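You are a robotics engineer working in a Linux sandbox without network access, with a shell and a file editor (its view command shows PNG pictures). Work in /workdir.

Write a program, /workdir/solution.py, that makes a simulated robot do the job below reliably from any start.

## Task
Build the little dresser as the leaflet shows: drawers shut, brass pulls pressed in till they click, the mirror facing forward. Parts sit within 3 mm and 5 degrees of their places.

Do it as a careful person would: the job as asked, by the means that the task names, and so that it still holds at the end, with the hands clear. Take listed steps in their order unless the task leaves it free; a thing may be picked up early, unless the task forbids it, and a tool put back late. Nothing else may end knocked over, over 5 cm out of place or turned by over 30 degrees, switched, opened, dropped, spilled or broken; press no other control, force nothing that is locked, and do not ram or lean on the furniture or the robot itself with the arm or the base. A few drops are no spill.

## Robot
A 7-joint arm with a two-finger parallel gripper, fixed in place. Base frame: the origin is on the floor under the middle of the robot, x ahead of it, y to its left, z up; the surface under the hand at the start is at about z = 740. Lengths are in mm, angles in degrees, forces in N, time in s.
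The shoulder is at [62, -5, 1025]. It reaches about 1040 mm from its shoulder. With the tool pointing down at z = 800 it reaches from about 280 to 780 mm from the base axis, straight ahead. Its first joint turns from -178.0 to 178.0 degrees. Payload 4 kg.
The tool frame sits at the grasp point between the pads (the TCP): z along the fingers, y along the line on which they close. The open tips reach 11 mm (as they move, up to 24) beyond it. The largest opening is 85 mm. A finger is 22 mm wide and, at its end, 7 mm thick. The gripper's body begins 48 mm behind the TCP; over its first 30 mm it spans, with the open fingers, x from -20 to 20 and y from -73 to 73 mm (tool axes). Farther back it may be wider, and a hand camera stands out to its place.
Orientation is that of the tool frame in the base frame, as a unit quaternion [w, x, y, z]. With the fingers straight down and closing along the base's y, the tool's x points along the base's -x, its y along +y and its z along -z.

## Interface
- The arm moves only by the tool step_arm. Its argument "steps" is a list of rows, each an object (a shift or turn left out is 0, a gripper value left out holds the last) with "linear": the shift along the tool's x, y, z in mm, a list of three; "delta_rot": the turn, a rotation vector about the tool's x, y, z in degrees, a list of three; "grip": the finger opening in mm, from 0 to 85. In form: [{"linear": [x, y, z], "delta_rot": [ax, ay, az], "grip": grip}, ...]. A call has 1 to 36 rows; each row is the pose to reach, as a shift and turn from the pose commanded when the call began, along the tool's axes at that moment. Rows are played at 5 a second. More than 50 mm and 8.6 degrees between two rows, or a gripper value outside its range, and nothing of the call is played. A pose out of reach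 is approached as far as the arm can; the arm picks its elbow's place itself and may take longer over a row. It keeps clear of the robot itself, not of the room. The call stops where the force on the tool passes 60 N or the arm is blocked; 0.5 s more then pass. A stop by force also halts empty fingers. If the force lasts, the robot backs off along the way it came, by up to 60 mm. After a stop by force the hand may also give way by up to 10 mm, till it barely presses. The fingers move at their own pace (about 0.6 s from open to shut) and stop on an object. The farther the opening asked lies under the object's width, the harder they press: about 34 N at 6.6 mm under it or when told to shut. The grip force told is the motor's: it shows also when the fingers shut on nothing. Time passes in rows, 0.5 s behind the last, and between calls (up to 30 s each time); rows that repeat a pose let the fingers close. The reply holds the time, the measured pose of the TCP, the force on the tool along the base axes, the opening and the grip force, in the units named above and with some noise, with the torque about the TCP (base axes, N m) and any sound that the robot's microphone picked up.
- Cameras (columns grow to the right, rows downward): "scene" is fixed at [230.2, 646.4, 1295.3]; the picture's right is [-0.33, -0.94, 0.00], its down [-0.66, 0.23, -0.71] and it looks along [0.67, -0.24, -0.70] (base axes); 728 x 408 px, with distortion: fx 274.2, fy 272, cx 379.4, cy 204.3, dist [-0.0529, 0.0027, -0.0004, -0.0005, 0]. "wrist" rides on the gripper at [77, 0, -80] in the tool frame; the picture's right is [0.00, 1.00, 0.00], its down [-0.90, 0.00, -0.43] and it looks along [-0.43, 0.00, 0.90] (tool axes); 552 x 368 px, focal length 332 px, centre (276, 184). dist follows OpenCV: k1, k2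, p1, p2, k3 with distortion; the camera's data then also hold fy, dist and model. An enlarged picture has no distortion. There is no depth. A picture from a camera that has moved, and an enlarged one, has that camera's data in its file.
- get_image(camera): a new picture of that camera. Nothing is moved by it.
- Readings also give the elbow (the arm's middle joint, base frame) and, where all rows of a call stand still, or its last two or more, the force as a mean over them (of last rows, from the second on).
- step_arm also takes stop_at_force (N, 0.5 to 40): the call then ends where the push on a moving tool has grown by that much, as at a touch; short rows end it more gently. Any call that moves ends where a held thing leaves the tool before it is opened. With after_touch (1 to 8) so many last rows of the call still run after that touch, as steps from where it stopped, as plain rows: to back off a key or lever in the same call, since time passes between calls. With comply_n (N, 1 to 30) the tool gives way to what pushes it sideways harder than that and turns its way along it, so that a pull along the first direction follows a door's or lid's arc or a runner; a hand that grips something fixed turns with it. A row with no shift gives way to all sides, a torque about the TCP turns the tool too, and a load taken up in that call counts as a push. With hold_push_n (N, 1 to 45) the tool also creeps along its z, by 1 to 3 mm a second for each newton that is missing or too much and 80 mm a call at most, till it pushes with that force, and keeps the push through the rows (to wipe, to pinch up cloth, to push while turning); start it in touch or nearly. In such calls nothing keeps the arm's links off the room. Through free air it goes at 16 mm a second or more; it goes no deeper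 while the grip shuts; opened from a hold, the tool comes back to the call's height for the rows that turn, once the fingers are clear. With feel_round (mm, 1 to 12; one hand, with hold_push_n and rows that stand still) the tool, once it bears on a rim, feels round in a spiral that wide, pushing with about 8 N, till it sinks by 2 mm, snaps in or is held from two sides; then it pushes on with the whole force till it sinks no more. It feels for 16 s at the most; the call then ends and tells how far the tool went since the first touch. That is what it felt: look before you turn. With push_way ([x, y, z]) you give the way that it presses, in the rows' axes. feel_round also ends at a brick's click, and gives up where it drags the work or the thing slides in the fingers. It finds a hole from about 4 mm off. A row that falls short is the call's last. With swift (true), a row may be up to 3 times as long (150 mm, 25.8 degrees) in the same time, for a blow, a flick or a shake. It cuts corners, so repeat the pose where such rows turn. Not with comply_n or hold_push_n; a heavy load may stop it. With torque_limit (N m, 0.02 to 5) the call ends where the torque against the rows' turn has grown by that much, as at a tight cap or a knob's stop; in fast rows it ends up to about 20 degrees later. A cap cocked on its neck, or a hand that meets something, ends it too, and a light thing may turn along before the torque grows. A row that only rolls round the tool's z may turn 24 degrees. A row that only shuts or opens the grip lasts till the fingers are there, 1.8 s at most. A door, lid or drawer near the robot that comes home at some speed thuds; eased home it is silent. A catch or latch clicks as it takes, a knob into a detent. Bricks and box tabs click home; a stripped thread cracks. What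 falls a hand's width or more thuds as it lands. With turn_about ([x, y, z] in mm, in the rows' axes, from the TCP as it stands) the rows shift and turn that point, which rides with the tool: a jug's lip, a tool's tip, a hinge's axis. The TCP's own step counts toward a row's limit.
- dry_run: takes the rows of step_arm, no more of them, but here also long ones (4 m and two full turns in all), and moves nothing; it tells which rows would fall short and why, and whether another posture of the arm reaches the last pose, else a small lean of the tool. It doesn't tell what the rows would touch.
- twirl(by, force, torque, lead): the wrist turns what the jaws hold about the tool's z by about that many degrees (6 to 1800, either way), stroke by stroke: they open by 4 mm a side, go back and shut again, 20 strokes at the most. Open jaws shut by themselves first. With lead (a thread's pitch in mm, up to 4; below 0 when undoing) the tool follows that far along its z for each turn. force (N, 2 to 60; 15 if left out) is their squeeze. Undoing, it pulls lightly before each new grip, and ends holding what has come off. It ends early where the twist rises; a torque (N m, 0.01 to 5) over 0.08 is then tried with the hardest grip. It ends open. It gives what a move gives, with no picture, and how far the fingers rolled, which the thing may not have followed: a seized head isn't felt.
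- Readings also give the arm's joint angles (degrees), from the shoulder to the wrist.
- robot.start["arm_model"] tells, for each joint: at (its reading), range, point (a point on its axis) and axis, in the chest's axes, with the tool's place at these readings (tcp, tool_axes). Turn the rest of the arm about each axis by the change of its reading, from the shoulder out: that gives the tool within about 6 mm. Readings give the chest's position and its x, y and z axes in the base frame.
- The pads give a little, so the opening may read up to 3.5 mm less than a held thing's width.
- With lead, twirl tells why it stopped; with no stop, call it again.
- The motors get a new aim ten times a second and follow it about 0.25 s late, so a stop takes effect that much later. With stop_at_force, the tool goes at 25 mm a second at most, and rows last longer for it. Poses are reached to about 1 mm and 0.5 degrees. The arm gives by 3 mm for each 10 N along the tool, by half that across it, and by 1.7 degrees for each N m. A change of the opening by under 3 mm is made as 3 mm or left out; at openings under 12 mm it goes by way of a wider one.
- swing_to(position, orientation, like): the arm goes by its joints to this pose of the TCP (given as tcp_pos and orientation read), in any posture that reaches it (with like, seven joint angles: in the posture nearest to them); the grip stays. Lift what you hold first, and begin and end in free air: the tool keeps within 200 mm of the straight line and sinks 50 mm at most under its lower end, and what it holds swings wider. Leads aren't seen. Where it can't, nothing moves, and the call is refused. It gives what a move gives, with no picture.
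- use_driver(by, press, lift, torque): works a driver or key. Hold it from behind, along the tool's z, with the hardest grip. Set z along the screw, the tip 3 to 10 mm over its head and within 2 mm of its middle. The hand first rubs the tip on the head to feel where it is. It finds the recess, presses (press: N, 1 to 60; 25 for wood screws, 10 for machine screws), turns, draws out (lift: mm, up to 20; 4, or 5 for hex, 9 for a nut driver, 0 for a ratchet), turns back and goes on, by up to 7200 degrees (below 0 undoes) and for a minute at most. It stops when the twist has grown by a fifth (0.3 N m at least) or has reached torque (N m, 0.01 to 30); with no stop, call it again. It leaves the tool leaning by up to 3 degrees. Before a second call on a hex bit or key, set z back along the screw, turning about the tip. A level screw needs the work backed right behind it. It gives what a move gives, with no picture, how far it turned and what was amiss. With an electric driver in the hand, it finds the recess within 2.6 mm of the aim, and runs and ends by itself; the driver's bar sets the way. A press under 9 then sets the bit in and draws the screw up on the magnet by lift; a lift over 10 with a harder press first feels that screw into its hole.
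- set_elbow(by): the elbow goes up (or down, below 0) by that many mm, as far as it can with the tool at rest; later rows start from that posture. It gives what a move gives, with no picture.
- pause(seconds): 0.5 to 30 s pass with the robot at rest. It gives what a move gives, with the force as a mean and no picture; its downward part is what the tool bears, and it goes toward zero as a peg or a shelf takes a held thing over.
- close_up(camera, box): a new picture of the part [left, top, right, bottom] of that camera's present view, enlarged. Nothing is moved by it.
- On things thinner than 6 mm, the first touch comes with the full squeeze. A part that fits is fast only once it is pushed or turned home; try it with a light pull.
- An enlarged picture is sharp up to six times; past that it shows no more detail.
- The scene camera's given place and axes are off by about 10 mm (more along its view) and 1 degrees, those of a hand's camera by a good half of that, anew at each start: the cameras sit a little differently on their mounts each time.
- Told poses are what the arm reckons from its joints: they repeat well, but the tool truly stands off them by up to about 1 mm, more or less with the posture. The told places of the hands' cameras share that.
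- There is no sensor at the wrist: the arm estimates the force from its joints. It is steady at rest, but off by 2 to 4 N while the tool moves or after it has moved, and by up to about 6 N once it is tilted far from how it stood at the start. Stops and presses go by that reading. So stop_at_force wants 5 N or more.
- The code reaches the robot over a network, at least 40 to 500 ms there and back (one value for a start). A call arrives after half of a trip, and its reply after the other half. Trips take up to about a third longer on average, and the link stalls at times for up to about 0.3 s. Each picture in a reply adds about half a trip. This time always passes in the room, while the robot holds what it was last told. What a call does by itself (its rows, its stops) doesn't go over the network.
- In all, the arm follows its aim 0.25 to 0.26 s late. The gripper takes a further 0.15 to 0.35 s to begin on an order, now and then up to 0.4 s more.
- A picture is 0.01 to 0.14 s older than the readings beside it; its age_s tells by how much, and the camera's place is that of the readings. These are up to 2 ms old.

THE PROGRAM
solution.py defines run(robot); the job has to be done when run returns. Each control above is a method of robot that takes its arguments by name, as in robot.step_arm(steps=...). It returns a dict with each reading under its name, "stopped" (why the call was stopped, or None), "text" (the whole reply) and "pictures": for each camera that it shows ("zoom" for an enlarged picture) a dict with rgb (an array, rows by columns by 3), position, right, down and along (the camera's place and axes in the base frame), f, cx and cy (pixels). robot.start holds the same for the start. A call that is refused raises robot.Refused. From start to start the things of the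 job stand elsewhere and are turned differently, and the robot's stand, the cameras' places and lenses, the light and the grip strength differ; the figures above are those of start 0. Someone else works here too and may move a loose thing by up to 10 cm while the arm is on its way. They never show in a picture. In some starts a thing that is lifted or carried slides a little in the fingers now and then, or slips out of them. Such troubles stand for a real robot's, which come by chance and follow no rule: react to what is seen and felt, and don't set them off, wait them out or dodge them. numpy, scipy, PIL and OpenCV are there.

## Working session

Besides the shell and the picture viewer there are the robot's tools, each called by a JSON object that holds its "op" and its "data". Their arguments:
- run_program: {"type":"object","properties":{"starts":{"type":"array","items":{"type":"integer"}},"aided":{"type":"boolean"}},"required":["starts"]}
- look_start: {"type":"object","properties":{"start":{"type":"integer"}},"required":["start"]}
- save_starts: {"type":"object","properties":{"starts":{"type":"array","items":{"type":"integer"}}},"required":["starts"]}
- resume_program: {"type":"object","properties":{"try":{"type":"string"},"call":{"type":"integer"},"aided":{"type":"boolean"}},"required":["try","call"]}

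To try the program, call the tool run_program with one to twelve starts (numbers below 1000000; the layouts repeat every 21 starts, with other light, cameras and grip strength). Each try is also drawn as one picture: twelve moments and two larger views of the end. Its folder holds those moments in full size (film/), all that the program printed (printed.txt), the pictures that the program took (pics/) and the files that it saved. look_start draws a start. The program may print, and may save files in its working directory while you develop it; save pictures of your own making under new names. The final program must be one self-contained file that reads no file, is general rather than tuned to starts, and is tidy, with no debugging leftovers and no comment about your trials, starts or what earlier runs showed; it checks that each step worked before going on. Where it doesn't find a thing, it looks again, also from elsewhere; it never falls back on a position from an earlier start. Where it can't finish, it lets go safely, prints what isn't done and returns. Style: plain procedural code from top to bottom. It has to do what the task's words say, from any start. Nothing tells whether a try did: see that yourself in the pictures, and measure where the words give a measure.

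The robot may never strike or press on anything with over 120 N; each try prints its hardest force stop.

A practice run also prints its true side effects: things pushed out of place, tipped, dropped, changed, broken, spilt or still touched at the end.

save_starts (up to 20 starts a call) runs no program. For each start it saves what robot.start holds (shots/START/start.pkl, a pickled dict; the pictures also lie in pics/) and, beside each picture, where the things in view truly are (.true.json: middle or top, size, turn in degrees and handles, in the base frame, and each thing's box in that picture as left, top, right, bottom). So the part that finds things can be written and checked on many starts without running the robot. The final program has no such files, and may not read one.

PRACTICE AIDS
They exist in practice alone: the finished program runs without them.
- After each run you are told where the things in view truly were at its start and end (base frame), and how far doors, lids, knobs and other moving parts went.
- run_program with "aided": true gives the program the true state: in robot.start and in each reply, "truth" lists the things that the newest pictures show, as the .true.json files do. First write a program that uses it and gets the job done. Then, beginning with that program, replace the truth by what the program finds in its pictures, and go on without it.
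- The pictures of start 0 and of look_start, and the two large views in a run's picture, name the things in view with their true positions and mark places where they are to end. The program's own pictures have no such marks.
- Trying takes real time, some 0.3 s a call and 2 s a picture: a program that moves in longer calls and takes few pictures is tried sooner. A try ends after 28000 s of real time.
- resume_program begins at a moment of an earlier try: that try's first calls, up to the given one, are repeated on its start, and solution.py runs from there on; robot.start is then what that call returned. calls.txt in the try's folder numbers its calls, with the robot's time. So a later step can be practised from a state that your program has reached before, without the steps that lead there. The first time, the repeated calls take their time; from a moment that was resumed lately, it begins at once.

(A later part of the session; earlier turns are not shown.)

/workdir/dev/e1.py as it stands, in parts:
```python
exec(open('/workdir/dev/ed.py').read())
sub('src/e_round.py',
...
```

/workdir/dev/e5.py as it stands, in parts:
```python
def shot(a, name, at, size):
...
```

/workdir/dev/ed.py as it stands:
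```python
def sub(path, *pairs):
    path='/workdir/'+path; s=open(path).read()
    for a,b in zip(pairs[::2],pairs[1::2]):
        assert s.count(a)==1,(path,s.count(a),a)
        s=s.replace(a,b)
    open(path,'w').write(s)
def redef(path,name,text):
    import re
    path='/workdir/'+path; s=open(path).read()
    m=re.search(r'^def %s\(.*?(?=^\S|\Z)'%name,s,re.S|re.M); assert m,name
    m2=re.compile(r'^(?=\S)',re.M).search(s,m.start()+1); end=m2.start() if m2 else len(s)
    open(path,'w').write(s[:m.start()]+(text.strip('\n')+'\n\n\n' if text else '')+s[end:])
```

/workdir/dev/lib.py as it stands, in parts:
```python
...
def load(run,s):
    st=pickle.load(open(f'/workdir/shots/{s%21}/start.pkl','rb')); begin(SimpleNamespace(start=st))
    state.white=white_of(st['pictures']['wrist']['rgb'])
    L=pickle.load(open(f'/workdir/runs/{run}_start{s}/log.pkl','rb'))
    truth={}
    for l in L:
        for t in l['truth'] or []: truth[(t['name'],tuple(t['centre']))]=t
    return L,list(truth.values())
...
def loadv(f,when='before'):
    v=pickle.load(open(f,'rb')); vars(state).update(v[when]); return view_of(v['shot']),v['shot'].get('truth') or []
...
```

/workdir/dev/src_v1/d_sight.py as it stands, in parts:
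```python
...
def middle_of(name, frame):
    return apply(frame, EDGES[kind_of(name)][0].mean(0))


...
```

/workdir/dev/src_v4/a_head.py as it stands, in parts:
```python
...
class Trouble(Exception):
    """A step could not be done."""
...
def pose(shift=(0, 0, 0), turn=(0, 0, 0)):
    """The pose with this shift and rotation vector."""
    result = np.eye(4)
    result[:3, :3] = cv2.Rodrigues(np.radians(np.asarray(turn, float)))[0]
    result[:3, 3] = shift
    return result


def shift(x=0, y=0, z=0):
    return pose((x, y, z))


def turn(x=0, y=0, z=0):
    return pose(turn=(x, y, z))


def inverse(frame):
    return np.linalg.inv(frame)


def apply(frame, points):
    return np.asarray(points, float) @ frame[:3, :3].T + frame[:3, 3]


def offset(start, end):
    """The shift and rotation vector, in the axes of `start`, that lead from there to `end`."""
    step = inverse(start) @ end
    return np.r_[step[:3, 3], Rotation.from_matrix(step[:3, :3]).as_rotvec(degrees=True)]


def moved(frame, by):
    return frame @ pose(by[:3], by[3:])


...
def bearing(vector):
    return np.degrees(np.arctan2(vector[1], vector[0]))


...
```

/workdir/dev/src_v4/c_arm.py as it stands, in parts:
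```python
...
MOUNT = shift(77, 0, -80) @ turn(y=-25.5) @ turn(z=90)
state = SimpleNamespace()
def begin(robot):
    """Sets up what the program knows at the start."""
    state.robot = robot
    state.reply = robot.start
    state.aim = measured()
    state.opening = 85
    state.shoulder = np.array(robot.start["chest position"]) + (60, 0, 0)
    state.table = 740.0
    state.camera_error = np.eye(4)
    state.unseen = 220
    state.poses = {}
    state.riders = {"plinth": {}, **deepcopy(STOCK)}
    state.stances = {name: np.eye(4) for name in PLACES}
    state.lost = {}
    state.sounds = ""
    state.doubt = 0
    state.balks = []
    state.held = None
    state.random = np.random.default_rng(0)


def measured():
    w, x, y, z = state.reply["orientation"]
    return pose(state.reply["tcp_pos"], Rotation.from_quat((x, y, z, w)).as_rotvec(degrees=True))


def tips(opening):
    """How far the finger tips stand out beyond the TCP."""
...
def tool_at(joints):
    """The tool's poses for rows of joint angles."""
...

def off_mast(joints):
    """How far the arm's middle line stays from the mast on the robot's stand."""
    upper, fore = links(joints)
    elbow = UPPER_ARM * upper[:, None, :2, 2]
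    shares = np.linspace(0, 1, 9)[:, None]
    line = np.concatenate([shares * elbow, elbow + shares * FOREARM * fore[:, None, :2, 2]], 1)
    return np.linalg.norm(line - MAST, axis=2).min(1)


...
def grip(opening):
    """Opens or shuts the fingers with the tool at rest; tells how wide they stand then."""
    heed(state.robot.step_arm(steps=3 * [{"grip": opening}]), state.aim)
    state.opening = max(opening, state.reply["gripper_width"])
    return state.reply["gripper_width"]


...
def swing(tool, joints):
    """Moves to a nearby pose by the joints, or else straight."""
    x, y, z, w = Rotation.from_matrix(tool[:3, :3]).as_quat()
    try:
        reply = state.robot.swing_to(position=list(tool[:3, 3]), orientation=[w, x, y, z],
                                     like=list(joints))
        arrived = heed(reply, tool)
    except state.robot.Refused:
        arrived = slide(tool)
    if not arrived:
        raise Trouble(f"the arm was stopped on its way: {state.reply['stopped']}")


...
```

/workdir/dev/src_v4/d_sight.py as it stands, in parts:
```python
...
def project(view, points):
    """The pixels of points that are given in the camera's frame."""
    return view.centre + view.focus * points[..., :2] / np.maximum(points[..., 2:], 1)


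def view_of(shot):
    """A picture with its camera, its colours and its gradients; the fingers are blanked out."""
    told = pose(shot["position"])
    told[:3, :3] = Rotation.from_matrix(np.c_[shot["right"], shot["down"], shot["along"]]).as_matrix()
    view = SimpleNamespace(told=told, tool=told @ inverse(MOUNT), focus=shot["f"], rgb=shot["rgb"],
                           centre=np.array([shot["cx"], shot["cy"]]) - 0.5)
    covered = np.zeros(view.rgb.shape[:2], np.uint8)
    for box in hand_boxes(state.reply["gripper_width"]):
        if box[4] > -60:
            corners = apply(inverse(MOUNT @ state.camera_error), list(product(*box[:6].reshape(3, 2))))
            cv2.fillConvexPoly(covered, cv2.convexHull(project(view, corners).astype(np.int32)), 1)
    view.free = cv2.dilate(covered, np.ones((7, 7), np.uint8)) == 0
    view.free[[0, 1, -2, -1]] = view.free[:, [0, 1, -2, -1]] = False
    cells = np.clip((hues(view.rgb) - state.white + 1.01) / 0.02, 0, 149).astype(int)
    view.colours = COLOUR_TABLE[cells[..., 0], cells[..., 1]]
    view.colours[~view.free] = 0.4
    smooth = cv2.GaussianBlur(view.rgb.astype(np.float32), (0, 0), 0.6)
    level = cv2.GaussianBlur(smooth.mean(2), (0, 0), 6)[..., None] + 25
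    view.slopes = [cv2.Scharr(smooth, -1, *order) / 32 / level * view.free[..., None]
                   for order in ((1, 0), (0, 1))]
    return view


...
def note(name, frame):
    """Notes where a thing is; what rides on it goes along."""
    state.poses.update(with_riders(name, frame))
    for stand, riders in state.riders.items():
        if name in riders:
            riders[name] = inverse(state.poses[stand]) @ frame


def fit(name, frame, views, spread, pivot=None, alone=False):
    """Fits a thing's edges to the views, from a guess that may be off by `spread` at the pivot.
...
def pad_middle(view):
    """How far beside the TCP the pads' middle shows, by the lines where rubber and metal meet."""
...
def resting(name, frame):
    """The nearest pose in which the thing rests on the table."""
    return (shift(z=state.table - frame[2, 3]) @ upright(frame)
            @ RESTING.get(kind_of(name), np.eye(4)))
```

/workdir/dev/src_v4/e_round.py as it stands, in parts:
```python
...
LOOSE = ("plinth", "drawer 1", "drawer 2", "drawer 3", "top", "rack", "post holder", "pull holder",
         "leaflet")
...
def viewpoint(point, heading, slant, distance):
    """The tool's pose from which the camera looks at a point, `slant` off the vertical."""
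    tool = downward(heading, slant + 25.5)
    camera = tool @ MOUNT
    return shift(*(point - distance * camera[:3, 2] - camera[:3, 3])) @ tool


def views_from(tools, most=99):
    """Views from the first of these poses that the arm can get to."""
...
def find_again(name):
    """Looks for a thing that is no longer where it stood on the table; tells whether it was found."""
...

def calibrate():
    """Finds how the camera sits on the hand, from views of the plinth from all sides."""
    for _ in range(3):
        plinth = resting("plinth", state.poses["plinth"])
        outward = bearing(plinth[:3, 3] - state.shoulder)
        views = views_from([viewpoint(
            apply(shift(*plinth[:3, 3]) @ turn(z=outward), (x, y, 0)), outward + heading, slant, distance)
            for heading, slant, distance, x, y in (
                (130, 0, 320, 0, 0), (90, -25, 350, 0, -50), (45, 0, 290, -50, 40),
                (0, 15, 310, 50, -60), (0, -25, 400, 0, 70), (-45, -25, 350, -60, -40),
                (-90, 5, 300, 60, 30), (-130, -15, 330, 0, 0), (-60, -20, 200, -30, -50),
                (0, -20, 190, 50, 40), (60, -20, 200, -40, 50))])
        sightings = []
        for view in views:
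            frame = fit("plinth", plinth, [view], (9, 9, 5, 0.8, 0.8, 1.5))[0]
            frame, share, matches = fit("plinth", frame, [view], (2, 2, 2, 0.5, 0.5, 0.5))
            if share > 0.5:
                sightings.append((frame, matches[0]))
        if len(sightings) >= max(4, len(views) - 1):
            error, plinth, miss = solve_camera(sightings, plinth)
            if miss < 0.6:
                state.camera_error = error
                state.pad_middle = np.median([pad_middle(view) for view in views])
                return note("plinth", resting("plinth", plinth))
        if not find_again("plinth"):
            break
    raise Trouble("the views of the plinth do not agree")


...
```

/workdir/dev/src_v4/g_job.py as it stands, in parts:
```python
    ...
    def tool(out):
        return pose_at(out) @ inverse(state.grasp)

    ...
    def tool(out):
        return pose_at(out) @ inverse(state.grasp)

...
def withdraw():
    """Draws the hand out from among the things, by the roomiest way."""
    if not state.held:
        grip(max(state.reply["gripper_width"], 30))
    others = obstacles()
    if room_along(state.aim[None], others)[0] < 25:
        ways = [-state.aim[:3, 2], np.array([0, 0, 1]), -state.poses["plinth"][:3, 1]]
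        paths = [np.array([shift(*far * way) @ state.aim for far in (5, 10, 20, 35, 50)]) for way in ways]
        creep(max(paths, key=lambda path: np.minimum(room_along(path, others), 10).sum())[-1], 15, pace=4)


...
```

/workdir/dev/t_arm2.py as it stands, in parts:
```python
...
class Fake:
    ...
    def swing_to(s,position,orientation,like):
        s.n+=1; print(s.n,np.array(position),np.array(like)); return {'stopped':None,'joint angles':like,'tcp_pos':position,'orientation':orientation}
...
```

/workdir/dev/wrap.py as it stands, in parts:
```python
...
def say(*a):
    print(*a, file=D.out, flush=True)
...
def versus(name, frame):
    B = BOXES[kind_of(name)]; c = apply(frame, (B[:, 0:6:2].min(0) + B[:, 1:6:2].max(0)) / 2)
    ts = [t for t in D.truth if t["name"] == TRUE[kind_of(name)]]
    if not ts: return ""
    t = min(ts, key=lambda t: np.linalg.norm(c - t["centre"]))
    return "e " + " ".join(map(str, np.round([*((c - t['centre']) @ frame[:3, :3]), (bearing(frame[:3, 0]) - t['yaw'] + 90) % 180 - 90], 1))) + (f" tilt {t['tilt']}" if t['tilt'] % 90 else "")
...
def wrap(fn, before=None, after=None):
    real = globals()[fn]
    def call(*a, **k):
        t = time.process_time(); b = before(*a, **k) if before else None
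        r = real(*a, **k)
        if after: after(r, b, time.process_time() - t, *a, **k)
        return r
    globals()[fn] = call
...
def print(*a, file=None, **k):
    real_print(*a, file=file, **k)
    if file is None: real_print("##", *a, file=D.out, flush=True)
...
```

```bash
cd /workdir; cat dev/t2.py; echo ------; cat dev/lib.py; echo ------; cat dev/wrap.py; echo -----; cat dev/mk.py; echo ----; cat dev/mk_cal.py
```

```text
exec(open('/workdir/dev/lib.py').read())
C=pickle.load(open('dev/cal.pkl','rb'))
def solve(c,sj,sv=None):
    state.shoulder=c['shoulder']; S=c['s']; J=np.array([s['joints'] for s in S]); T0=tool_at(J)
    def misses(x):
        T1=tool_at(J+x[12:19]); out=[]
        for s,a,b in zip(S,T0,T1):
            cam=s['told']@inverse(MOUNT)@inverse(a)@b@MOUNT
            seen=apply(inverse(moved(cam,x[:6]))@moved(c['plinth'],x[6:12])@inverse(s['frame'])@s['told'],s['seen'])
            out.append((((s['centre']+s['focus']*seen[:,:2]/seen[:,2:])-s['pixels'])*s['normal']).sum(1)-s['gap']); out[-1]*=np.sqrt(s['worth'])
        return out
    spread=np.r_[3.5,3.5,7,.4,.4,.4,20,20,.5,.03,.03,5,sj]
    x=least_squares(lambda x:np.concatenate([*misses(x),x/spread]),np.zeros(19),loss='soft_l1',f_scale=.7).x
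    m=np.array([np.median(np.abs(m)) for m in misses(x)])
    return x,m,(middle_of('plinth',moved(c['plinth'],x[6:12]))-c['T']['centre'])
for run,c in C.items():
    if not c['T']: continue
    for sj in (np.full(7,1e-4),np.r_[1e-4,np.full(5,.1),1e-4]):
        x,m,e=solve(c,sj); print(run[-3:],x[:6],x[13:18],'miss %.2f %.2f'%(m.mean(),m.max()),e.round(1))
------
import pickle,time,sys,glob
for f in sorted(glob.glob('/workdir/src/*.py')): exec(compile(open(f).read(),f,'exec'))
state.doubt=0; state.balks=[]
np.set_printoptions(precision=2,suppress=True,linewidth=190)
PAL=np.array([(128,128,128),(0,200,0),(0,60,255),(120,200,240),(200,0,200),(0,255,255),(255,200,0)],np.float32)
def load(run,s):
    st=pickle.load(open(f'/workdir/shots/{s%21}/start.pkl','rb')); begin(SimpleNamespace(start=st))
    state.white=white_of(st['pictures']['wrist']['rgb'])
    L=pickle.load(open(f'/workdir/runs/{run}_start{s}/log.pkl','rb'))
    truth={}
    for l in L:
        for t in l['truth'] or []: truth[(t['name'],tuple(t['centre']))]=t
    return L,list(truth.values())
def overlay(view,items,sc=2):
    im=cv2.resize((255*(view.rgb[:,:,::-1]/255.)**.75).astype(np.uint8),None,fx=sc,fy=sc,interpolation=cv2.INTER_CUBIC)
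    for name,frame in items:
        l=edge_lines(name,dict(items),view,5)
        if not l or not len(l.seen): continue
        gap,w=nearest_edges(l,1.5)
        for p,g,ww,b in zip(l.pixels,gap,w,l.border):
            ok=abs(g)<1.3 and ww>(.15 if b else .05)
            cv2.circle(im,tuple(np.rint(((p+.5)*sc-.5)*8).astype(int)),8,((0,255,0) if b else (255,255,0)) if ok else ((0,0,255) if b else (255,0,255)),-1,cv2.LINE_AA,3)
    return im
def tile(ims,n,out='/workdir/dev/g1.png'):
    ims=list(ims)
    while len(ims)%n: ims.append(ims[0]*0)
    cv2.imwrite(out,np.vstack([np.hstack(ims[i:i+n]) for i in range(0,len(ims),n)]))
TRUE = {"plinth": "dresser plinth", "left side": "left dresser side", "right side": "right dresser side", "back": "back panel", "drawer": "little drawer", "top": "dresser top", "post": "mirror post", "mirror": "framed mirror", "pull": "brass pull", "rack": "panel rack", "post holder": "post holder", "pull holder": "knob holder", "leaflet": "dresser leaflet"}
def true_of(T,name,frame):
    c=middle_of(name,frame); ts=[t for t in T if t['name']==TRUE[kind_of(name)]]
    return min(ts,key=lambda t:np.linalg.norm(c-t['centre'])) if ts else None
def err(T,name,frame):
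    t=true_of(T,name,frame)
    return ((middle_of(name,frame)-t['centre'])@frame[:3,:3]).round(1) if t else None
def loadv(f,when='before'):
    v=pickle.load(open(f,'rb')); vars(state).update(v[when]); return view_of(v['shot']),v['shot'].get('truth') or []
def vf(run,n): return glob.glob(f'/workdir/runs/{run}/v_{n:04d}_*')[0]
def loadc(f):
    step,n,snap=pickle.load(open(f,'rb')); vars(state).update(snap); return step
def crop(v,name,frame,size=300,dots=True,margin=25):
    p=pixels_of(v,corners_of(name,frame)); c=(p.min(0)+p.max(0))/2; h=np.ptp(p,axis=0).max()/2+margin; k=size/2/h
    M=np.array([[k,0,size/2-k*c[0]],[0,k,size/2-k*c[1]]])
    im=cv2.warpAffine(np.uint8(255*(v.rgb[:,:,::-1]/255)**.7),M,(size,size),flags=cv2.INTER_CUBIC)
    l=dots and edge_lines(name,{**things_near(frame[:3,3]),name:frame},v,5)
    if l:
        for q in l.pixels: cv2.circle(im,tuple(np.rint(M@np.r_[q,1]).astype(int)),1,(255,255,0),-1)
    return im
------


# ================================================================ development wrapper
import base64, pickle, sys, time, traceback, zlib, os
np.set_printoptions(precision=2, suppress=True, linewidth=200)
D = SimpleNamespace(calls=0, pending=[], n=0, truth={}, out=open("trace.txt", "w"), step="prep", t0=time.time())
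def say(*a):
    print(*a, file=D.out, flush=True)
def dev_overlay(view, items):
    im = cv2.resize((255 * (view.rgb[:, :, ::-1] / 255.) ** .75).astype(np.uint8), None, fx=2, fy=2, interpolation=cv2.INTER_CUBIC)
    for name, frame in items.items():
        l = edge_lines(name, items, view, 5)
        if not l or not len(l.seen): continue
        gap, w = nearest_edges(l, 1.5)
        tol = 2.2 * np.hypot(0.5, 0.25 * view.focus / l.seen[:, 2])
        for p, g, ww, b, t in zip(l.pixels, gap, w, l.border, tol):
            ok = abs(g) < t and ww > (.15 if b else .08)
            cv2.circle(im, tuple(np.rint(((p + .5) * 2 - .5) * 8).astype(int)), 10, ((0, 255, 0) if b else (255, 255, 0)) if ok else ((0, 0, 255) if b else (255, 0, 255)), -1, cv2.LINE_AA, 3)
    return im
def snapshot():
    return deepcopy({k: v for k, v in vars(state).items() if k not in ("robot", "reply")} | {"reply": {k: v for k, v in state.reply.items() if k not in ("pictures", "truth", "arm_model")}})
def flush():
    for tag, shot, view, before in D.pending:
        if D.step != "prep" and OVERLAYS:
            im = dev_overlay(view, {k: v for k, v in things_near(view.tool[:3, 3], 300).items() if k != "leaflet"})
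            cv2.putText(im, tag, (5, 20), 0, 0.7, (0, 255, 255), 2)
            cv2.imwrite(f"o_{tag}.jpg", im)
        pickle.dump(dict(shot=shot, before=before, after=snapshot()), open(f"v_{tag}.pkl", "wb"))
    D.pending = []
class Proxy:
    def __init__(self, robot):
        self.real, self.start, self.Refused = robot, robot.start, robot.Refused
    def __getattr__(self, name):
        def call(**kw):
            if name not in ("get_image", "close_up"): flush()
            try:
                r = getattr(self.real, name)(**kw)
            except self.Refused as e:
                say("   refused", name, str(e)[:200]); raise
            D.calls += 1
            if name in ("get_image", "close_up"):
                D.shot = dict(list(r["pictures"].values())[0], truth=r.get("truth")); D.truth = r.get("truth") or []
            else:
                extra = {k: v for k, v in r.items() if not k.startswith(("joints allow", "stopped in")) and k not in ("stopped", "text", "time", "tcp_pos", "orientation", "wrist_force", "ft_torque", "gripper_width", "grip_force", "joint angles", "mean force", "elbow", "pictures", "truth", "chest position", "chest axes")}
                last = kw["steps"][-1] if "steps" in kw else {}
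                f = np.array(r["wrist_force"]); who = sys._getframe(1)
                while who.f_code.co_name in ("slide", "follow", "creep", "grip", "swing", "settle", "travel", "go_to"): who = who.f_back
                loud = r["stopped"] or extra or np.abs(f).max() > 3.5
                if name == "step_arm" or loud:
                    say(("!" if loud else " ") + f"#{D.calls} {who.f_code.co_name}", name if not last else f"g{last['grip']}" if "grip" in last else np.round(last["linear"], 1), "at", r["tcp_pos"], "F", np.round(f).astype(int), "w", r["gripper_width"], (r["stopped"] or "").replace("the force on the tool changed by as much as was asked", "touch")[:60].split(";")[0], extra or "")
            return r
        return call
TRUE = {"plinth": "dresser plinth", "left side": "left dresser side", "right side": "right dresser side", "back": "back panel", "drawer": "little drawer", "top": "dresser top", "post": "mirror post", "mirror": "framed mirror", "pull": "brass pull", "rack": "panel rack", "post holder": "post holder", "pull holder": "knob holder", "leaflet": "dresser leaflet"}
def versus(name, frame):
    B = BOXES[kind_of(name)]; c = apply(frame, (B[:, 0:6:2].min(0) + B[:, 1:6:2].max(0)) / 2)
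    ts = [t for t in D.truth if t["name"] == TRUE[kind_of(name)]]
    if not ts: return ""
    t = min(ts, key=lambda t: np.linalg.norm(c - t["centre"]))
    return "e " + " ".join(map(str, np.round([*((c - t['centre']) @ frame[:3, :3]), (bearing(frame[:3, 0]) - t['yaw'] + 90) % 180 - 90], 1))) + (f" tilt {t['tilt']}" if t['tilt'] % 90 else "")
real_look, real_fit = look, fit
def look(box=None):
    view = real_look(box); D.n += 1
    tag = f"{D.calls:04d}_{D.step.replace(' ', '')}_{sys._getframe(1).f_code.co_name}"
    D.pending.append((tag, D.shot, view, snapshot()))
    return view
def fit(name, frame, views, spread, pivot=None, **kw):
    r = real_fit(name, frame, views, spread, pivot, **kw)
    f = sys._getframe(1); who = f.f_code.co_name
    if who not in ("find", "<listcomp>", "locate", "fitted") and not (who == "sight_held" and spread[0] in (2, 0.5)):
        p = frame if pivot is None else pivot
        say(f" v{D.calls} {name} {who[-6:]} {r[1]:.2f}/{sum(len(m[2]) for m in r[2])}", *np.round(offset(p, r[0] @ inverse(frame) @ p), 1), versus(name, r[0]))
    return r
def wrap(fn, before=None, after=None):
    real = globals()[fn]
    def call(*a, **k):
        t = time.process_time(); b = before(*a, **k) if before else None
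        r = real(*a, **k)
        if after: after(r, b, time.process_time() - t, *a, **k)
        return r
    globals()[fn] = call
def tilt(frame): return round(float(np.degrees(np.arccos(np.clip(frame[2, 2], -1, 1)))))
def hold_text(p):
    return "none" if p.merit < -900 else f"{p.merit:.0f} w{p.hold.width} tool {offset(np.eye(4), p.hold.tool).round()} " + (f"rest {p.rest.stand} {p.rest.frame[:3, 3].round()} tilt {tilt(p.rest.frame)}" if p.rest else "")
def checkpoint(*a):
    flush(); pickle.dump((D.step, D.calls, snapshot()), open(f"c_{D.calls:04d}_{sys._getframe(2).f_code.co_name}.pkl", "wb"))
wrap("plan", checkpoint, lambda r, b, t, n: say(f"-- plan #{D.calls} {r[0]}", hold_text(r[1]), f"{t:.0f}s"))
wrap("locate", None, lambda r, b, t, n, v, s, g=None: say(f"-- locate #{D.calls} {n} none") if r[0] is None else say(f"-- locate #{D.calls} {n} views {len(v)} at {middle_of(n, r[0]).round()} up {r[0][2, :3].round(2)} share {r[1]:.2f}", versus(n, r[0]), f"{t:.0f}s"))
wrap("sight_held", lambda *a: state.taken, lambda r, b, t, n, th=(): None if b is state.taken else say("-- slid", n, offset(np.eye(4), state.taken @ inverse(b)).round(1)))
wrap("sight_pull", None, lambda r, b, t, n, v: say(f" v{D.calls} {n} {r}", versus(n, state.poses[n])))
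wrap("fit_pull", None, lambda r, b, t, n, f, v, s: len(f) > 1 or say(f" v{D.calls} fit_pull {r[1]:.2f}", offset(f[0], r[0]).round(1), versus(n, r[0])))
wrap("recover", lambda: (checkpoint(), say(f"-- recover #{D.calls} lost {list(state.lost)} held {state.held}")))
wrap("brass_share", None, lambda r, b, t, *a: say(f"   brass {r:.2f}"))
real_print = print
def print(*a, file=None, **k):
    real_print(*a, file=file, **k)
    if file is None: real_print("##", *a, file=D.out, flush=True)
real_swing = swing
def swing(tool, joints):
    key = state.held and D.drops.get(state.held)
    if key and sys._getframe(3).f_code.co_name in ("put_in", "set_down"):
        how = key[0]
        if how[0] > 0:
            key[0] = (how[0] - 1, *how[1:])
        else:
            key.pop(0); by = offset(state.aim, tool); by *= min(1, how[1] / np.linalg.norm(by[:3]), 25 / np.linalg.norm(by[3:])); say("-- inject", how)
            rows = [{"linear": list(by[:3] * i / 5), "delta_rot": list(by[3:] * i / 5), "grip": 0 if i < 2 else 85} for i in range(1, 6)]
            state.robot.step_arm(steps=rows + 3 * rows[-1:])
            heed(state.robot.step_arm(steps=4 * [{"grip": 0}]), state.aim)
    real_swing(tool, joints)
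real_build = build
class Halt(Exception): pass
def build(name):
    flush(); D.step = name
    if name == STOP_AT: raise Halt()
    say(f"== {name} from call {D.calls}, real {time.time() - D.t0:.0f} s")
    thing = MOVES.get(getattr(D, "start", None), {}).get(name)
    if thing:
        group = with_riders(thing, state.poses[thing]); others = obstacles(without=[*group, "table"])
        for far, angle in product((90, 70, 50, 30, 15), range(10, 360, 30)):
            frame = shift(*apply(turn(z=angle), (far, 0, 0))) @ state.poses[thing] @ turn(z=8)
            if min(clearance(f, boxes_of(n), others)[0] for n, f in with_riders(thing, frame).items()) > 25 and 380 < np.linalg.norm((frame[:3, 3] - state.shoulder)[:2]) < 720:
                note(thing, frame); say("-- belief moved", thing, far, angle); break
    real_build(name)
    say("   placed", name, offset(state.poses["plinth"] @ PLACES[name], state.poses[name]))
real_prepare = prepare
def prepare():
    if D.prep:
        keep = {k: getattr(state, k) for k in ("reply", "aim", "opening")}
        vars(state).update(D.prep); vars(state).update(keep)
        state.outline = np.concatenate([corners_of(name, frame)[:, :2] for name, frame in state.poses.items()])
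        choose_front()
    else:
        real_prepare(); pickle.dump((None, 0, snapshot()), open("prep.pkl", "wb"))
    say("camera", offset(np.eye(4), state.camera_error))
real_run = run
def unpack(text): return pickle.loads(zlib.decompress(base64.b64decode(text)))
def run(robot):
    robot = Proxy(robot); D.drops = {}
    try:
        if RESUME:
            name, D.calls, snap = unpack(RESUME)
            state.doubt = 0; state.balks = []; vars(state).update(snap); state.robot = robot; D.drops = DROPS.get("resume", {})
            if "experiment" in globals():
                D.step = name or "x"; experiment()
            else:
                D.step = name
                if state.lost or state.held: recover()
                for step in STEPS[STEPS.index(name):]: build(step)
        else:
            D.start, D.prep = unpack(PREP).get(tuple(np.round(robot.start["pictures"]["scene"]["position"])), (None, None))
            D.drops = DROPS.get(D.start, {})
            if "experiment" in globals():
                begin(robot); prepare(); experiment()
            else:
                real_run(robot)
    except Halt:
        pass
    except Exception as e:
        say(traceback.format_exc()); print("FAILED at", D.step, repr(e))
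    flush(); print(f"calls {D.calls} real {time.time() - D.t0:.0f} s")
DROPS = {}
MOVES = {}
-----
"""python3 dev/mk.py [resume=runs/X/s_name.pkl] [stop=name] [plain]"""
import sys,glob,base64,zlib,pickle
a=dict((x.split('=')+[''])[:2] for x in sys.argv[1:])
s=''.join(open(f).read().rstrip('\n')+'\n\n\n' for f in sorted(glob.glob('/workdir/src/*.py'))).rstrip('\n')+'\n'
if 'plain' not in a:
    r=None
    if 'resume' in a:
        b=open(a['resume'],'rb').read()
        if '/v_' in a['resume']:
            import numpy; v=pickle.loads(b); b=pickle.dumps((None,int(a['resume'].split('/v_')[1][:4]),v[a.get('when','before')]))
        r=base64.b64encode(zlib.compress(b)).decode(); print('resume at call',pickle.loads(b)[1])
    s+=open('/workdir/dev/wrap.py').read()+f"RESUME = {r!r}\nSTOP_AT = {a.get('stop')!r}\nOVERLAYS = {'noov' not in a}\n"
    import json,os,numpy as np
    P={}
    for n in filter(None,a.get('prep','').split(',')):
        f=sorted(glob.glob(f'/workdir/runs/*_start{n}/prep.pkl')+glob.glob(f'/workdir/runs/019_start{n}/s_rightside.pkl'))[-1]
        P[tuple(np.round(json.load(open(os.path.dirname(f)+'/pics/000_scene.json'))['position']))]=(int(n),pickle.load(open(f,'rb'))[2])
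    for n in filter(None,a.get('ids','').split(',')):
        P[tuple(np.round(pickle.load(open(f'/workdir/shots/{n}/start.pkl','rb'))['pictures']['scene']['position']))]=(int(n),None)
    s+=f"PREP = {base64.b64encode(zlib.compress(pickle.dumps(P))).decode()!r}\n"
    if 'extra' in a: s+=open(a['extra']).read()
open('/workdir/solution.py','w').write(s); compile(s,'s','exec'); print(len(s.splitlines()),'lines')
----
import sys; argv=sys.argv[1:]; sys.argv=sys.argv[:1]
exec(open('/workdir/dev/t_cal2.py').read())
out={}
for run in [os.path.basename(r) for r in sorted(glob.glob('runs/030_*')+glob.glob('runs/026_*')+glob.glob('runs/027_*'))]:
    try: fs=cal_views(run)[-11:]
    except Exception as e: continue
    if not fs: continue
    views=[]
    for f in fs:
        v,T=loadv(f); v.joints=np.array(state.reply['joint angles']); views.append(v)
    plinth=resting('plinth',state.poses['plinth']); sightings=[]
    for view in views:
        frame = fit("plinth", plinth, [view], (9, 9, 9, 0.8, 0.8, 1.5))[0]
        frame = fit("plinth", frame, [view], (5, 5, 5, 0.8, 0.8, 1))[0]
        frame, share, matches = fit("plinth", frame, [view], (2, 2, 2, 0.5, 0.5, 0.5))
        if not matches: continue
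        l,_,gap,worth=matches[0]
        if share>0.6: sightings.append(dict(frame=frame,told=view.told,joints=view.joints,focus=view.focus,centre=view.centre,seen=l.seen,pixels=l.pixels,normal=l.normal,gap=gap,worth=worth,share=share))
    out[run]=dict(s=sightings,plinth=plinth,T=true_of(T,'plinth',plinth),shoulder=state.shoulder,fs=fs); print(run,len(fs),len(sightings),flush=True)
pickle.dump(out,open('dev/cal.pkl','wb'))
```

```bash
cd /workdir; cat dev/ed.py; cat dev/t_cal2.py | head -30; grep -n "told\|camera_of\|camera_error" src/*.py | cut -c1-170
```

```text
def sub(path, *pairs):
    path='/workdir/'+path; s=open(path).read()
    for a,b in zip(pairs[::2],pairs[1::2]):
        assert s.count(a)==1,(path,s.count(a),a)
        s=s.replace(a,b)
    open(path,'w').write(s)
def redef(path,name,text):
    import re
    path='/workdir/'+path; s=open(path).read()
    m=re.search(r'^def %s\(.*?(?=^\S|\Z)'%name,s,re.S|re.M); assert m,name
    m2=re.compile(r'^(?=\S)',re.M).search(s,m.start()+1); end=m2.start() if m2 else len(s)
    open(path,'w').write(s[:m.start()]+(text.strip('\n')+'\n\n\n' if text else '')+s[end:])
exec(open('/workdir/dev/lib.py').read())
import os
def cal_views(run):
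    fs=sorted(glob.glob(f'runs/{run}/v_*prep*'))
    out=[]
    for f in fs:
        v=pickle.load(open(f,'rb'))
        if 'plinth' in v['before']['poses'] and len(v['before']['poses'])>5 and np.allclose(v['before']['camera_error'],np.eye(4)): out.append(f)
    tr=open(f'runs/{run}/trace.txt').read()
    import re
    n=int(re.search(r' v(\d+) plinth ibrate',tr).group(1))
    return [f for f in out if int(os.path.basename(f)[2:6])<=n]
if __name__=='__main__':
  for run in sys.argv[1:]:
    fs=cal_views(run); views=[loadv(f)[0] for f in fs]; T=loadv(fs[-1])[1]
    plinth=resting('plinth',state.poses['plinth']); print(run,len(views),err(T,'plinth',plinth))
    sightings=[]; ims=[]
    for view in views:
        frame = fit("plinth", plinth, [view], (9, 9, 5, 0.8, 0.8, 1.5))[0]
        frame, share, matches = fit("plinth", frame, [view], (2, 2, 2, 0.5, 0.5, 0.5))
        ims.append(crop(view,'plinth',frame,400))
        if share > 0.5: sightings.append((frame, matches[0]))
    error, p, miss = solve_camera(sightings, plinth)
    print(len(sightings),offset(np.eye(4),error),err(T,'plinth',p),miss)
    tile(ims[:12],4,f'dev/g{1+sys.argv[1:].index(run)}.png')
src/c_arm.py:21:    state.camera_error = np.eye(4)
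src/c_arm.py:149:    """For each frame, how far the boxes stay from the other solids; told up to 40 mm."""
src/d_sight.py:92:    told = pose(shot["position"])
src/d_sight.py:93:    told[:3, :3] = Rotation.from_matrix(np.c_[shot["right"], shot["down"], shot["along"]]).as_matrix()
src/d_sight.py:94:    view = SimpleNamespace(told=told, tool=told @ inverse(MOUNT), focus=shot["f"], rgb=shot["rgb"],
src/d_sight.py:99:            corners = apply(inverse(MOUNT @ state.camera_error), list(product(*box[:6].reshape(3, 2))))
src/d_sight.py:125:def camera_of(view):
src/d_sight.py:126:    return view.told @ state.camera_error
src/d_sight.py:130:    return project(view, apply(inverse(camera_of(view)), points))
src/d_sight.py:136:    return apply(camera_of(view), np.c_[flat, np.ones(len(flat))])
src/d_sight.py:172:    camera, frame = camera_of(view), things[name]
src/d_sight.py:210:    to_pivot = inverse(pivot) @ camera_of(lines.view)
src/d_sight.py:252:            middle_of(part, place) - view.told[:3, 3]), 5, 60))
src/d_sight.py:302:    colour = cast(camera_of(view)[:3, 3], targets, things)[1]
src/d_sight.py:313:               - np.linalg.norm(view.told[:3, 3] - point) / 3000)
src/d_sight.py:394:            to_camera = inverse(moved(lines.view.told, x[:6])) @ moved(plinth, x[6:])
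src/d_sight.py:395:            seen = apply(to_camera @ inverse(frame) @ camera_of(lines.view), lines.seen)
src/dd_loose.py:28:                     for found in cast(camera_of(view)[:3, 3], rays_of(view, grid), things))
src/dd_loose.py:43:    eye = camera_of(view)[:3, 3]
src/dd_loose.py:92:            local = np.float32(inverse(camera_of(clue.view)) @ batch)
src/dd_loose.py:156:        scale = view.focus / np.linalg.norm(middle - view.told[:3, 3])
src/dd_loose.py:176:        hits = [cast(camera_of(view)[:3, 3], rims, screens)[0] for view, _, _ in outlines]
src/dd_loose.py:209:    spots = np.concatenate([patch.place + np.outer(np.linspace(0, 0.5, 80), view.told[:3, 3] - patch.place)
src/dd_loose.py:213:        scale = view.focus / np.linalg.norm(spots - view.told[:3, 3], axis=1)
src/dd_loose.py:229:    eye = camera_of(clue.view)[:3, 3]
src/dd_loose.py:250:    depth, colour = cast(camera_of(view)[:3, 3], rays_of(view, grid), {name: frame})
src/e_round.py:173:                state.camera_error = error
src/g_job.py:86:                    & (cast(camera_of(view)[:3, 3], points, {name: state.poses[name]})[0] > 0.999)]
src/g_job.py:225:            if rest.stand and views[0].told[2, 2] < -0.6:
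```

```bash
cd /workdir; cat > dev/e_.py <<'EOF'
exec(open('/workdir/dev/ed.py').read())
import re
sub('src/c_arm.py',
'''    state.aim = measured()
    state.opening = 85
    state.shoulder = np.array(robot.start["chest position"]) + (60, 0, 0)
    state.table = 740.0
    state.camera_error = np.eye(4)
''','''    state.shoulder = np.array(robot.start["chest position"]) + (60, 0, 0)
    state.camera_error = np.eye(4)
    state.joint_errors = np.zeros(7)
    state.aim = measured()
    state.opening = 85
    state.table = 740.0
''',
'''def measured():
    w, x, y, z = state.reply["orientation"]
    return pose(state.reply["tcp_pos"], Rotation.from_quat((x, y, z, w)).as_rotvec(degrees=True))


''','',
'''def off_mast(joints):''','''def standoff(joints, errors):
    """How the tool stands off the pose that the arm reckons, if its joints read wrong by so much."""
    reckoned, true = tool_at([joints, joints + errors])
    return inverse(reckoned) @ true


def measured():
    """The tool's pose by the last readings."""
    w, x, y, z = state.reply["orientation"]
    told = pose(state.reply["tcp_pos"], Rotation.from_quat((x, y, z, w)).as_rotvec(degrees=True))
    return told @ standoff(state.reply["joint angles"], state.joint_errors)


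def off_mast(joints):''',
'''    x, y, z, w = Rotation.from_matrix(tool[:3, :3]).as_quat()
    try:
        reply = state.robot.swing_to(position=list(tool[:3, 3]), orientation=[w, x, y, z],
''','''    told = tool @ inverse(standoff(joints, state.joint_errors))
    x, y, z, w = Rotation.from_matrix(told[:3, :3]).as_quat()
    try:
        reply = state.robot.swing_to(position=list(told[:3, 3]), orientation=[w, x, y, z],
''')
sub('src/d_sight.py',
'''def view_of(shot):''','''def corrected(view):
    """Gives a view the poses of the tool and of the camera, by what is known of the arm's errors."""
    view.tool = view.told @ standoff(view.joints, state.joint_errors)
    view.camera = view.tool @ MOUNT @ state.camera_error
    return view


def view_of(shot):''',
'''    told = pose(shot["position"])
    told[:3, :3] = Rotation.from_matrix(np.c_[shot["right"], shot["down"], shot["along"]]).as_matrix()
    view = SimpleNamespace(told=told, tool=told @ inverse(MOUNT), focus=shot["f"], rgb=shot["rgb"],
                           centre=np.array([shot["cx"], shot["cy"]]) - 0.5)
''','''    axes = Rotation.from_matrix(np.c_[shot["right"], shot["down"], shot["along"]])
    view = corrected(SimpleNamespace(
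        told=pose(shot["position"], axes.as_rotvec(degrees=True)) @ inverse(MOUNT),
        joints=state.reply["joint angles"], focus=shot["f"], rgb=shot["rgb"],
        centre=np.array([shot["cx"], shot["cy"]]) - 0.5))
''',
'''def camera_of(view):
    return view.told @ state.camera_error


''','')
redef('src/d_sight.py','solve_camera','''
def solve_errors(sightings, plinth):
    """Notes the errors of the camera's mount and of the joints that suit the fits of all views.

    Gives the plinth's pose, and by how many pixels the worst view is still off.
    """
    def misses(x):
        found = []
        for frame, (lines, _, gap, worth) in sightings:
            view = lines.view
            camera = moved(view.told @ standoff(view.joints, np.pad(x[12:], 1)) @ MOUNT, x[:6])
            seen = apply(inverse(camera) @ moved(plinth, x[6:12]) @ inverse(frame) @ view.camera, lines.seen)
            miss = ((project(view, seen) - lines.pixels) * lines.normal).sum(1) - gap
            found.append(miss * np.sqrt(worth))
        return found

    spread = np.r_[3.5, 3.5, 7, 0.4, 0.4, 0.4, 20, 20, 0.5, 0.03, 0.03, 5, 5 * [0.1]]
    x = least_squares(lambda x: np.concatenate([*misses(x), x / spread]), np.zeros(17),
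                      loss="soft_l1", f_scale=0.7).x
    state.camera_error, state.joint_errors = moved(np.eye(4), x[:6]), np.pad(x[12:], 1)
    return moved(plinth, x[6:12]), max(np.median(np.abs(miss)) for miss in misses(x))
''')
for f in ('d_sight','dd_loose','e_round','g_job'):
    p=f'/workdir/src/{f}.py'; s=open(p).read()
    s=re.sub(r'camera_of\(([\w.]+)\)',r'\1.camera',s)
    s=s.replace('view.told[:3, 3]','view.camera[:3, 3]').replace('views[0].told[2, 2]','views[0].camera[2, 2]')
    open(p,'w').write(s)
redef('src/e_round.py','calibrate','''
def agreement(views, plinth):
    """Fits the plinth in each view and solves for the arm's errors, twice over.

    Gives the plinth's pose, and by how many pixels the views still disagree.
    """
    wide, narrow = ((9, 9, 9, 0.8, 0.8, 1.5), (5, 5, 5, 0.8, 0.8, 1)), ((2, 2, 2, 0.5, 0.5, 0.5),)
    for spreads in (wide + narrow, narrow):
        sightings = []
        for view in views:
            frame = plinth
            for spread in spreads:
                frame, share, matches = fit("plinth", frame, [corrected(view)], spread)
            if share > 0.5:
                sightings.append((frame, matches[0]))
        if len(sightings) < max(4, len(views) - 2):
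            return plinth, np.inf
        plinth, miss = solve_errors(sightings, resting("plinth", plinth))
    return plinth, miss


def calibrate():
    """Finds the errors of the camera's mount and of the joints, from views all round the plinth."""
    for tolerance in (0.6, 0.9, 1.2):
        plinth = resting("plinth", state.poses["plinth"])
        outward = bearing(plinth[:3, 3] - state.shoulder)
        views = views_from([viewpoint(
            apply(shift(*plinth[:3, 3]) @ turn(z=outward), (x, y, 0)), outward + heading, slant, distance)
            for heading, slant, distance, x, y in (
                (130, 0, 320, 0, 0), (90, -25, 350, 0, -50), (45, 0, 290, -50, 40),
                (0, 15, 310, 50, -60), (0, -25, 400, 0, 70), (-45, -25, 350, -60, -40),
                (-90, 5, 300, 60, 30), (-130, -15, 330, 0, 0), (-60, -20, 200, -30, -50),
                (0, -20, 190, 50, 40), (60, -20, 200, -40, 50))])
        plinth, miss = agreement(views, plinth)
        if miss < tolerance:
            state.aim = measured()
            state.pad_middle = np.median([pad_middle(corrected(view)) for view in views])
            return note("plinth", resting("plinth", plinth))
        state.camera_error, state.joint_errors = np.eye(4), np.zeros(7)
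        if not find_again("plinth"):
            break
    raise Trouble("the views of the plinth do not agree")
''')
sub('src/g_job.py','''    calibrate()
    for name in LOOSE[1:]:''','''    calibrate()
    views = [corrected(view) for view in views]
    for name in LOOSE[1:]:''',
'''        grip(max(state.reply["gripper_width"], 30))''','''        grip(np.clip(state.reply["gripper_width"], 30, 85))''')
sub('dev/lib.py','state.doubt=0; state.balks=[]','state.doubt=0; state.balks=[]; state.joint_errors=np.zeros(7); camera_of=lambda v:v.camera',
 "vars(state).update(v[when]);","state.joint_errors=np.zeros(7); vars(state).update(v[when]);",
 "pickle.load(open(f,'rb')); vars(state).update(snap)","pickle.load(open(f,'rb')); state.joint_errors=np.zeros(7); vars(state).update(snap)")
sub('dev/wrap.py','state.doubt = 0; state.balks = [];','state.doubt = 0; state.balks = []; state.joint_errors = np.zeros(7);',
 'say("camera", offset(np.eye(4), state.camera_error))','say("camera", offset(np.eye(4), state.camera_error), state.joint_errors, "pad", round(state.pad_middle, 2))',
 'wrap("brass_share"','wrap("agreement", None, lambda r, b, t, v, p: say(f"-- agreement {len(v)} views miss {r[1]:.2f}", versus("plinth", r[0]), f"{t:.0f}s"))\nwrap("brass_share"',
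 'if who not in ("find",','if who not in ("agreement", "find",')
EOF
python3 dev/e_.py; grep -n "def agreement\|agreement" src/*.py
cat > dev/t3.py <<'EOF'
exec(open('/workdir/dev/lib.py').read())
C=pickle.load(open('dev/cal.pkl','rb'))
for run,c in list(C.items())[int(sys.argv[1])::2]:
    if not c['T']: continue
    views=[loadv(f)[0] for f in c['fs']]; t=time.time()
    plinth,miss=agreement(views,resting('plinth',state.poses['plinth']))
    print(run,len(views),'miss %.2f'%miss,offset(np.eye(4),state.camera_error),state.joint_errors[1:6],middle_of('plinth',plinth)-c['T']['centre'],'pad %.2f'%np.median([pad_middle(corrected(v)) for v in views]),'%.0fs'%(time.time()-t),flush=True)
EOF
export OMP_NUM_THREADS=1; python3 dev/t3.py 0 > dev/o0.txt & python3 dev/t3.py 1 > dev/o1.txt; wait; cat dev/o0.txt dev/o1.txt | sort
```

```text
src/d_sight.py:202:    agreement = np.where((a == b)[:, None], 0.5 * np.maximum(a0, a1), border)
src/d_sight.py:203:    evidence = strength / (strength + 0.05) * (0.15 + 0.85 * agreement)
src/e_round.py:152:def agreement(views, plinth):
src/e_round.py:184:        plinth, miss = agreement(views, plinth)
026_start117 9 miss 0.37 [ 0.71 -3.73 -1.24 -0.23 -0.55 -0.1 ] [ 0.08 -0.03  0.05 -0.01 -0.04] [-0.48 -0.76  0.46] pad 0.29 3s
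026_start118 9 miss 0.42 [-4.24 -1.04  2.91  0.02  0.14 -0.21] [ 0.01  0.07  0.02 -0.01  0.04] [ 0.3  -1.01  1.31] pad -0.01 6s
026_start119 11 miss 0.37 [ 3.3  -4.21  8.89 -0.37  0.08  0.03] [ 0.07  0.09 -0.04 -0.04  0.01] [ 0.43 -1.05  0.4 ] pad -0.16 7s
027_start120 10 miss 0.36 [-0.58 -4.61 -6.55  0.23  0.37 -0.3 ] [ 0.17  0.01 -0.02 -0.02 -0.01] [-0.29  0.25  0.17] pad -0.15 4s
027_start121 11 miss 0.28 [ 0.08  0.76  0.65 -0.23 -0.35  0.3 ] [ 0.03  0.04  0.01 -0.01  0.01] [-0.4  -0.11  0.53] pad -0.06 5s
027_start122 11 miss 0.43 [-2.72  0.41 -8.77  0.18  0.31 -0.48] [-0.03  0.07 -0.01 -0.   -0.02] [ 0.3  -0.88  0.74] pad -0.03 5s
027_start123 10 miss 0.31 [-4.8   0.81  9.26  0.04  0.36 -0.05] [-0.04  0.01 -0.06  0.09 -0.  ] [-0.01 -0.11  0.41] pad -0.10 5s
027_start124 11 miss 0.31 [ 9.21 -7.99  2.15  0.08 -0.32  0.51] [ 0.01  0.13 -0.06  0.01 -0.01] [ 1.32 -0.4   0.42] pad -0.11 7s
030_start134 10 miss 0.29 [ 0.99  2.19  2.01 -0.23  0.1   0.06] [-0.03  0.    0.09 -0.02 -0.05] [-0.16 -1.17  0.76] pad 0.24 6s
030_start135 10 miss 0.39 [-0.37  0.97 -0.48  0.3   0.25 -0.14] [ 0.06 -0.06 -0.01  0.03 -0.04] [0.67 0.85 0.5 ] pad -0.23 6s
030_start136 11 miss 0.33 [-4.01 -3.11 -7.24 -0.41 -0.29 -0.26] [-0.04 -0.   -0.02  0.05 -0.01] [0.82 0.6  0.9 ] pad -0.11 6s
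030_start137 10 miss 0.35 [ -2.58   3.61 -14.03  -0.44   0.23  -0.65] [-0.    0.31 -0.04 -0.15 -0.02] [ 0.46 -0.85  0.54] pad -0.26 4s
030_start138 9 miss 0.40 [ -4.97  -0.88 -12.23  -0.21   1.06  -0.2 ] [ 0.15 -0.04  0.    0.04 -0.01] [-0.83 -0.05  0.76] pad -0.02 4s
030_start139 9 miss 0.33 [ 1.9  -5.67 -9.36 -0.54 -0.18  0.28] [-0.06  0.16  0.09 -0.02 -0.02] [ 1.48 -0.85  0.86] pad 0.50 6s
030_start140 11 miss 0.38 [ -3.33  -2.24 -12.24  -0.16  -0.79   0.56] [ 0.02  0.04 -0.02  0.03  0.01] [-0.28 -1.21  0.96] pad 0.17 7s
030_start141 11 miss 0.35 [ 0.18 -0.74 -5.24 -0.06  0.17 -0.05] [ 0.15 -0.1  -0.12 -0.01  0.  ] [-0.71  0.53 -0.36] pad -0.41 4s
030_start142 11 miss 0.33 [-1.94 -3.91  4.72  0.51  0.08 -0.5 ] [-0.02  0.06  0.03 -0.02 -0.  ] [ 0.2  -0.71  0.61] pad 0.41 6s
030_start143 10 miss 0.33 [ 0.36 -2.53 -3.77 -0.36 -0.06 -0.42] [-0.01 -0.07  0.27  0.01 -0.38] [-0.68 -0.77 -0.56] pad -0.26 5s
030_start144 10 miss 0.28 [1.47 3.9  9.01 0.56 0.13 0.1 ] [ 0.06  0.11 -0.06  0.03 -0.01] [ 1.25 -0.77  0.42] pad 0.16 5s
030_start145 11 miss 0.37 [-0.37 -0.44  8.47  0.45  0.59  0.41] [ 0.01  0.08 -0.15  0.07  0.  ] [ 2.27 -0.16  0.62] pad 0.22 7s
```

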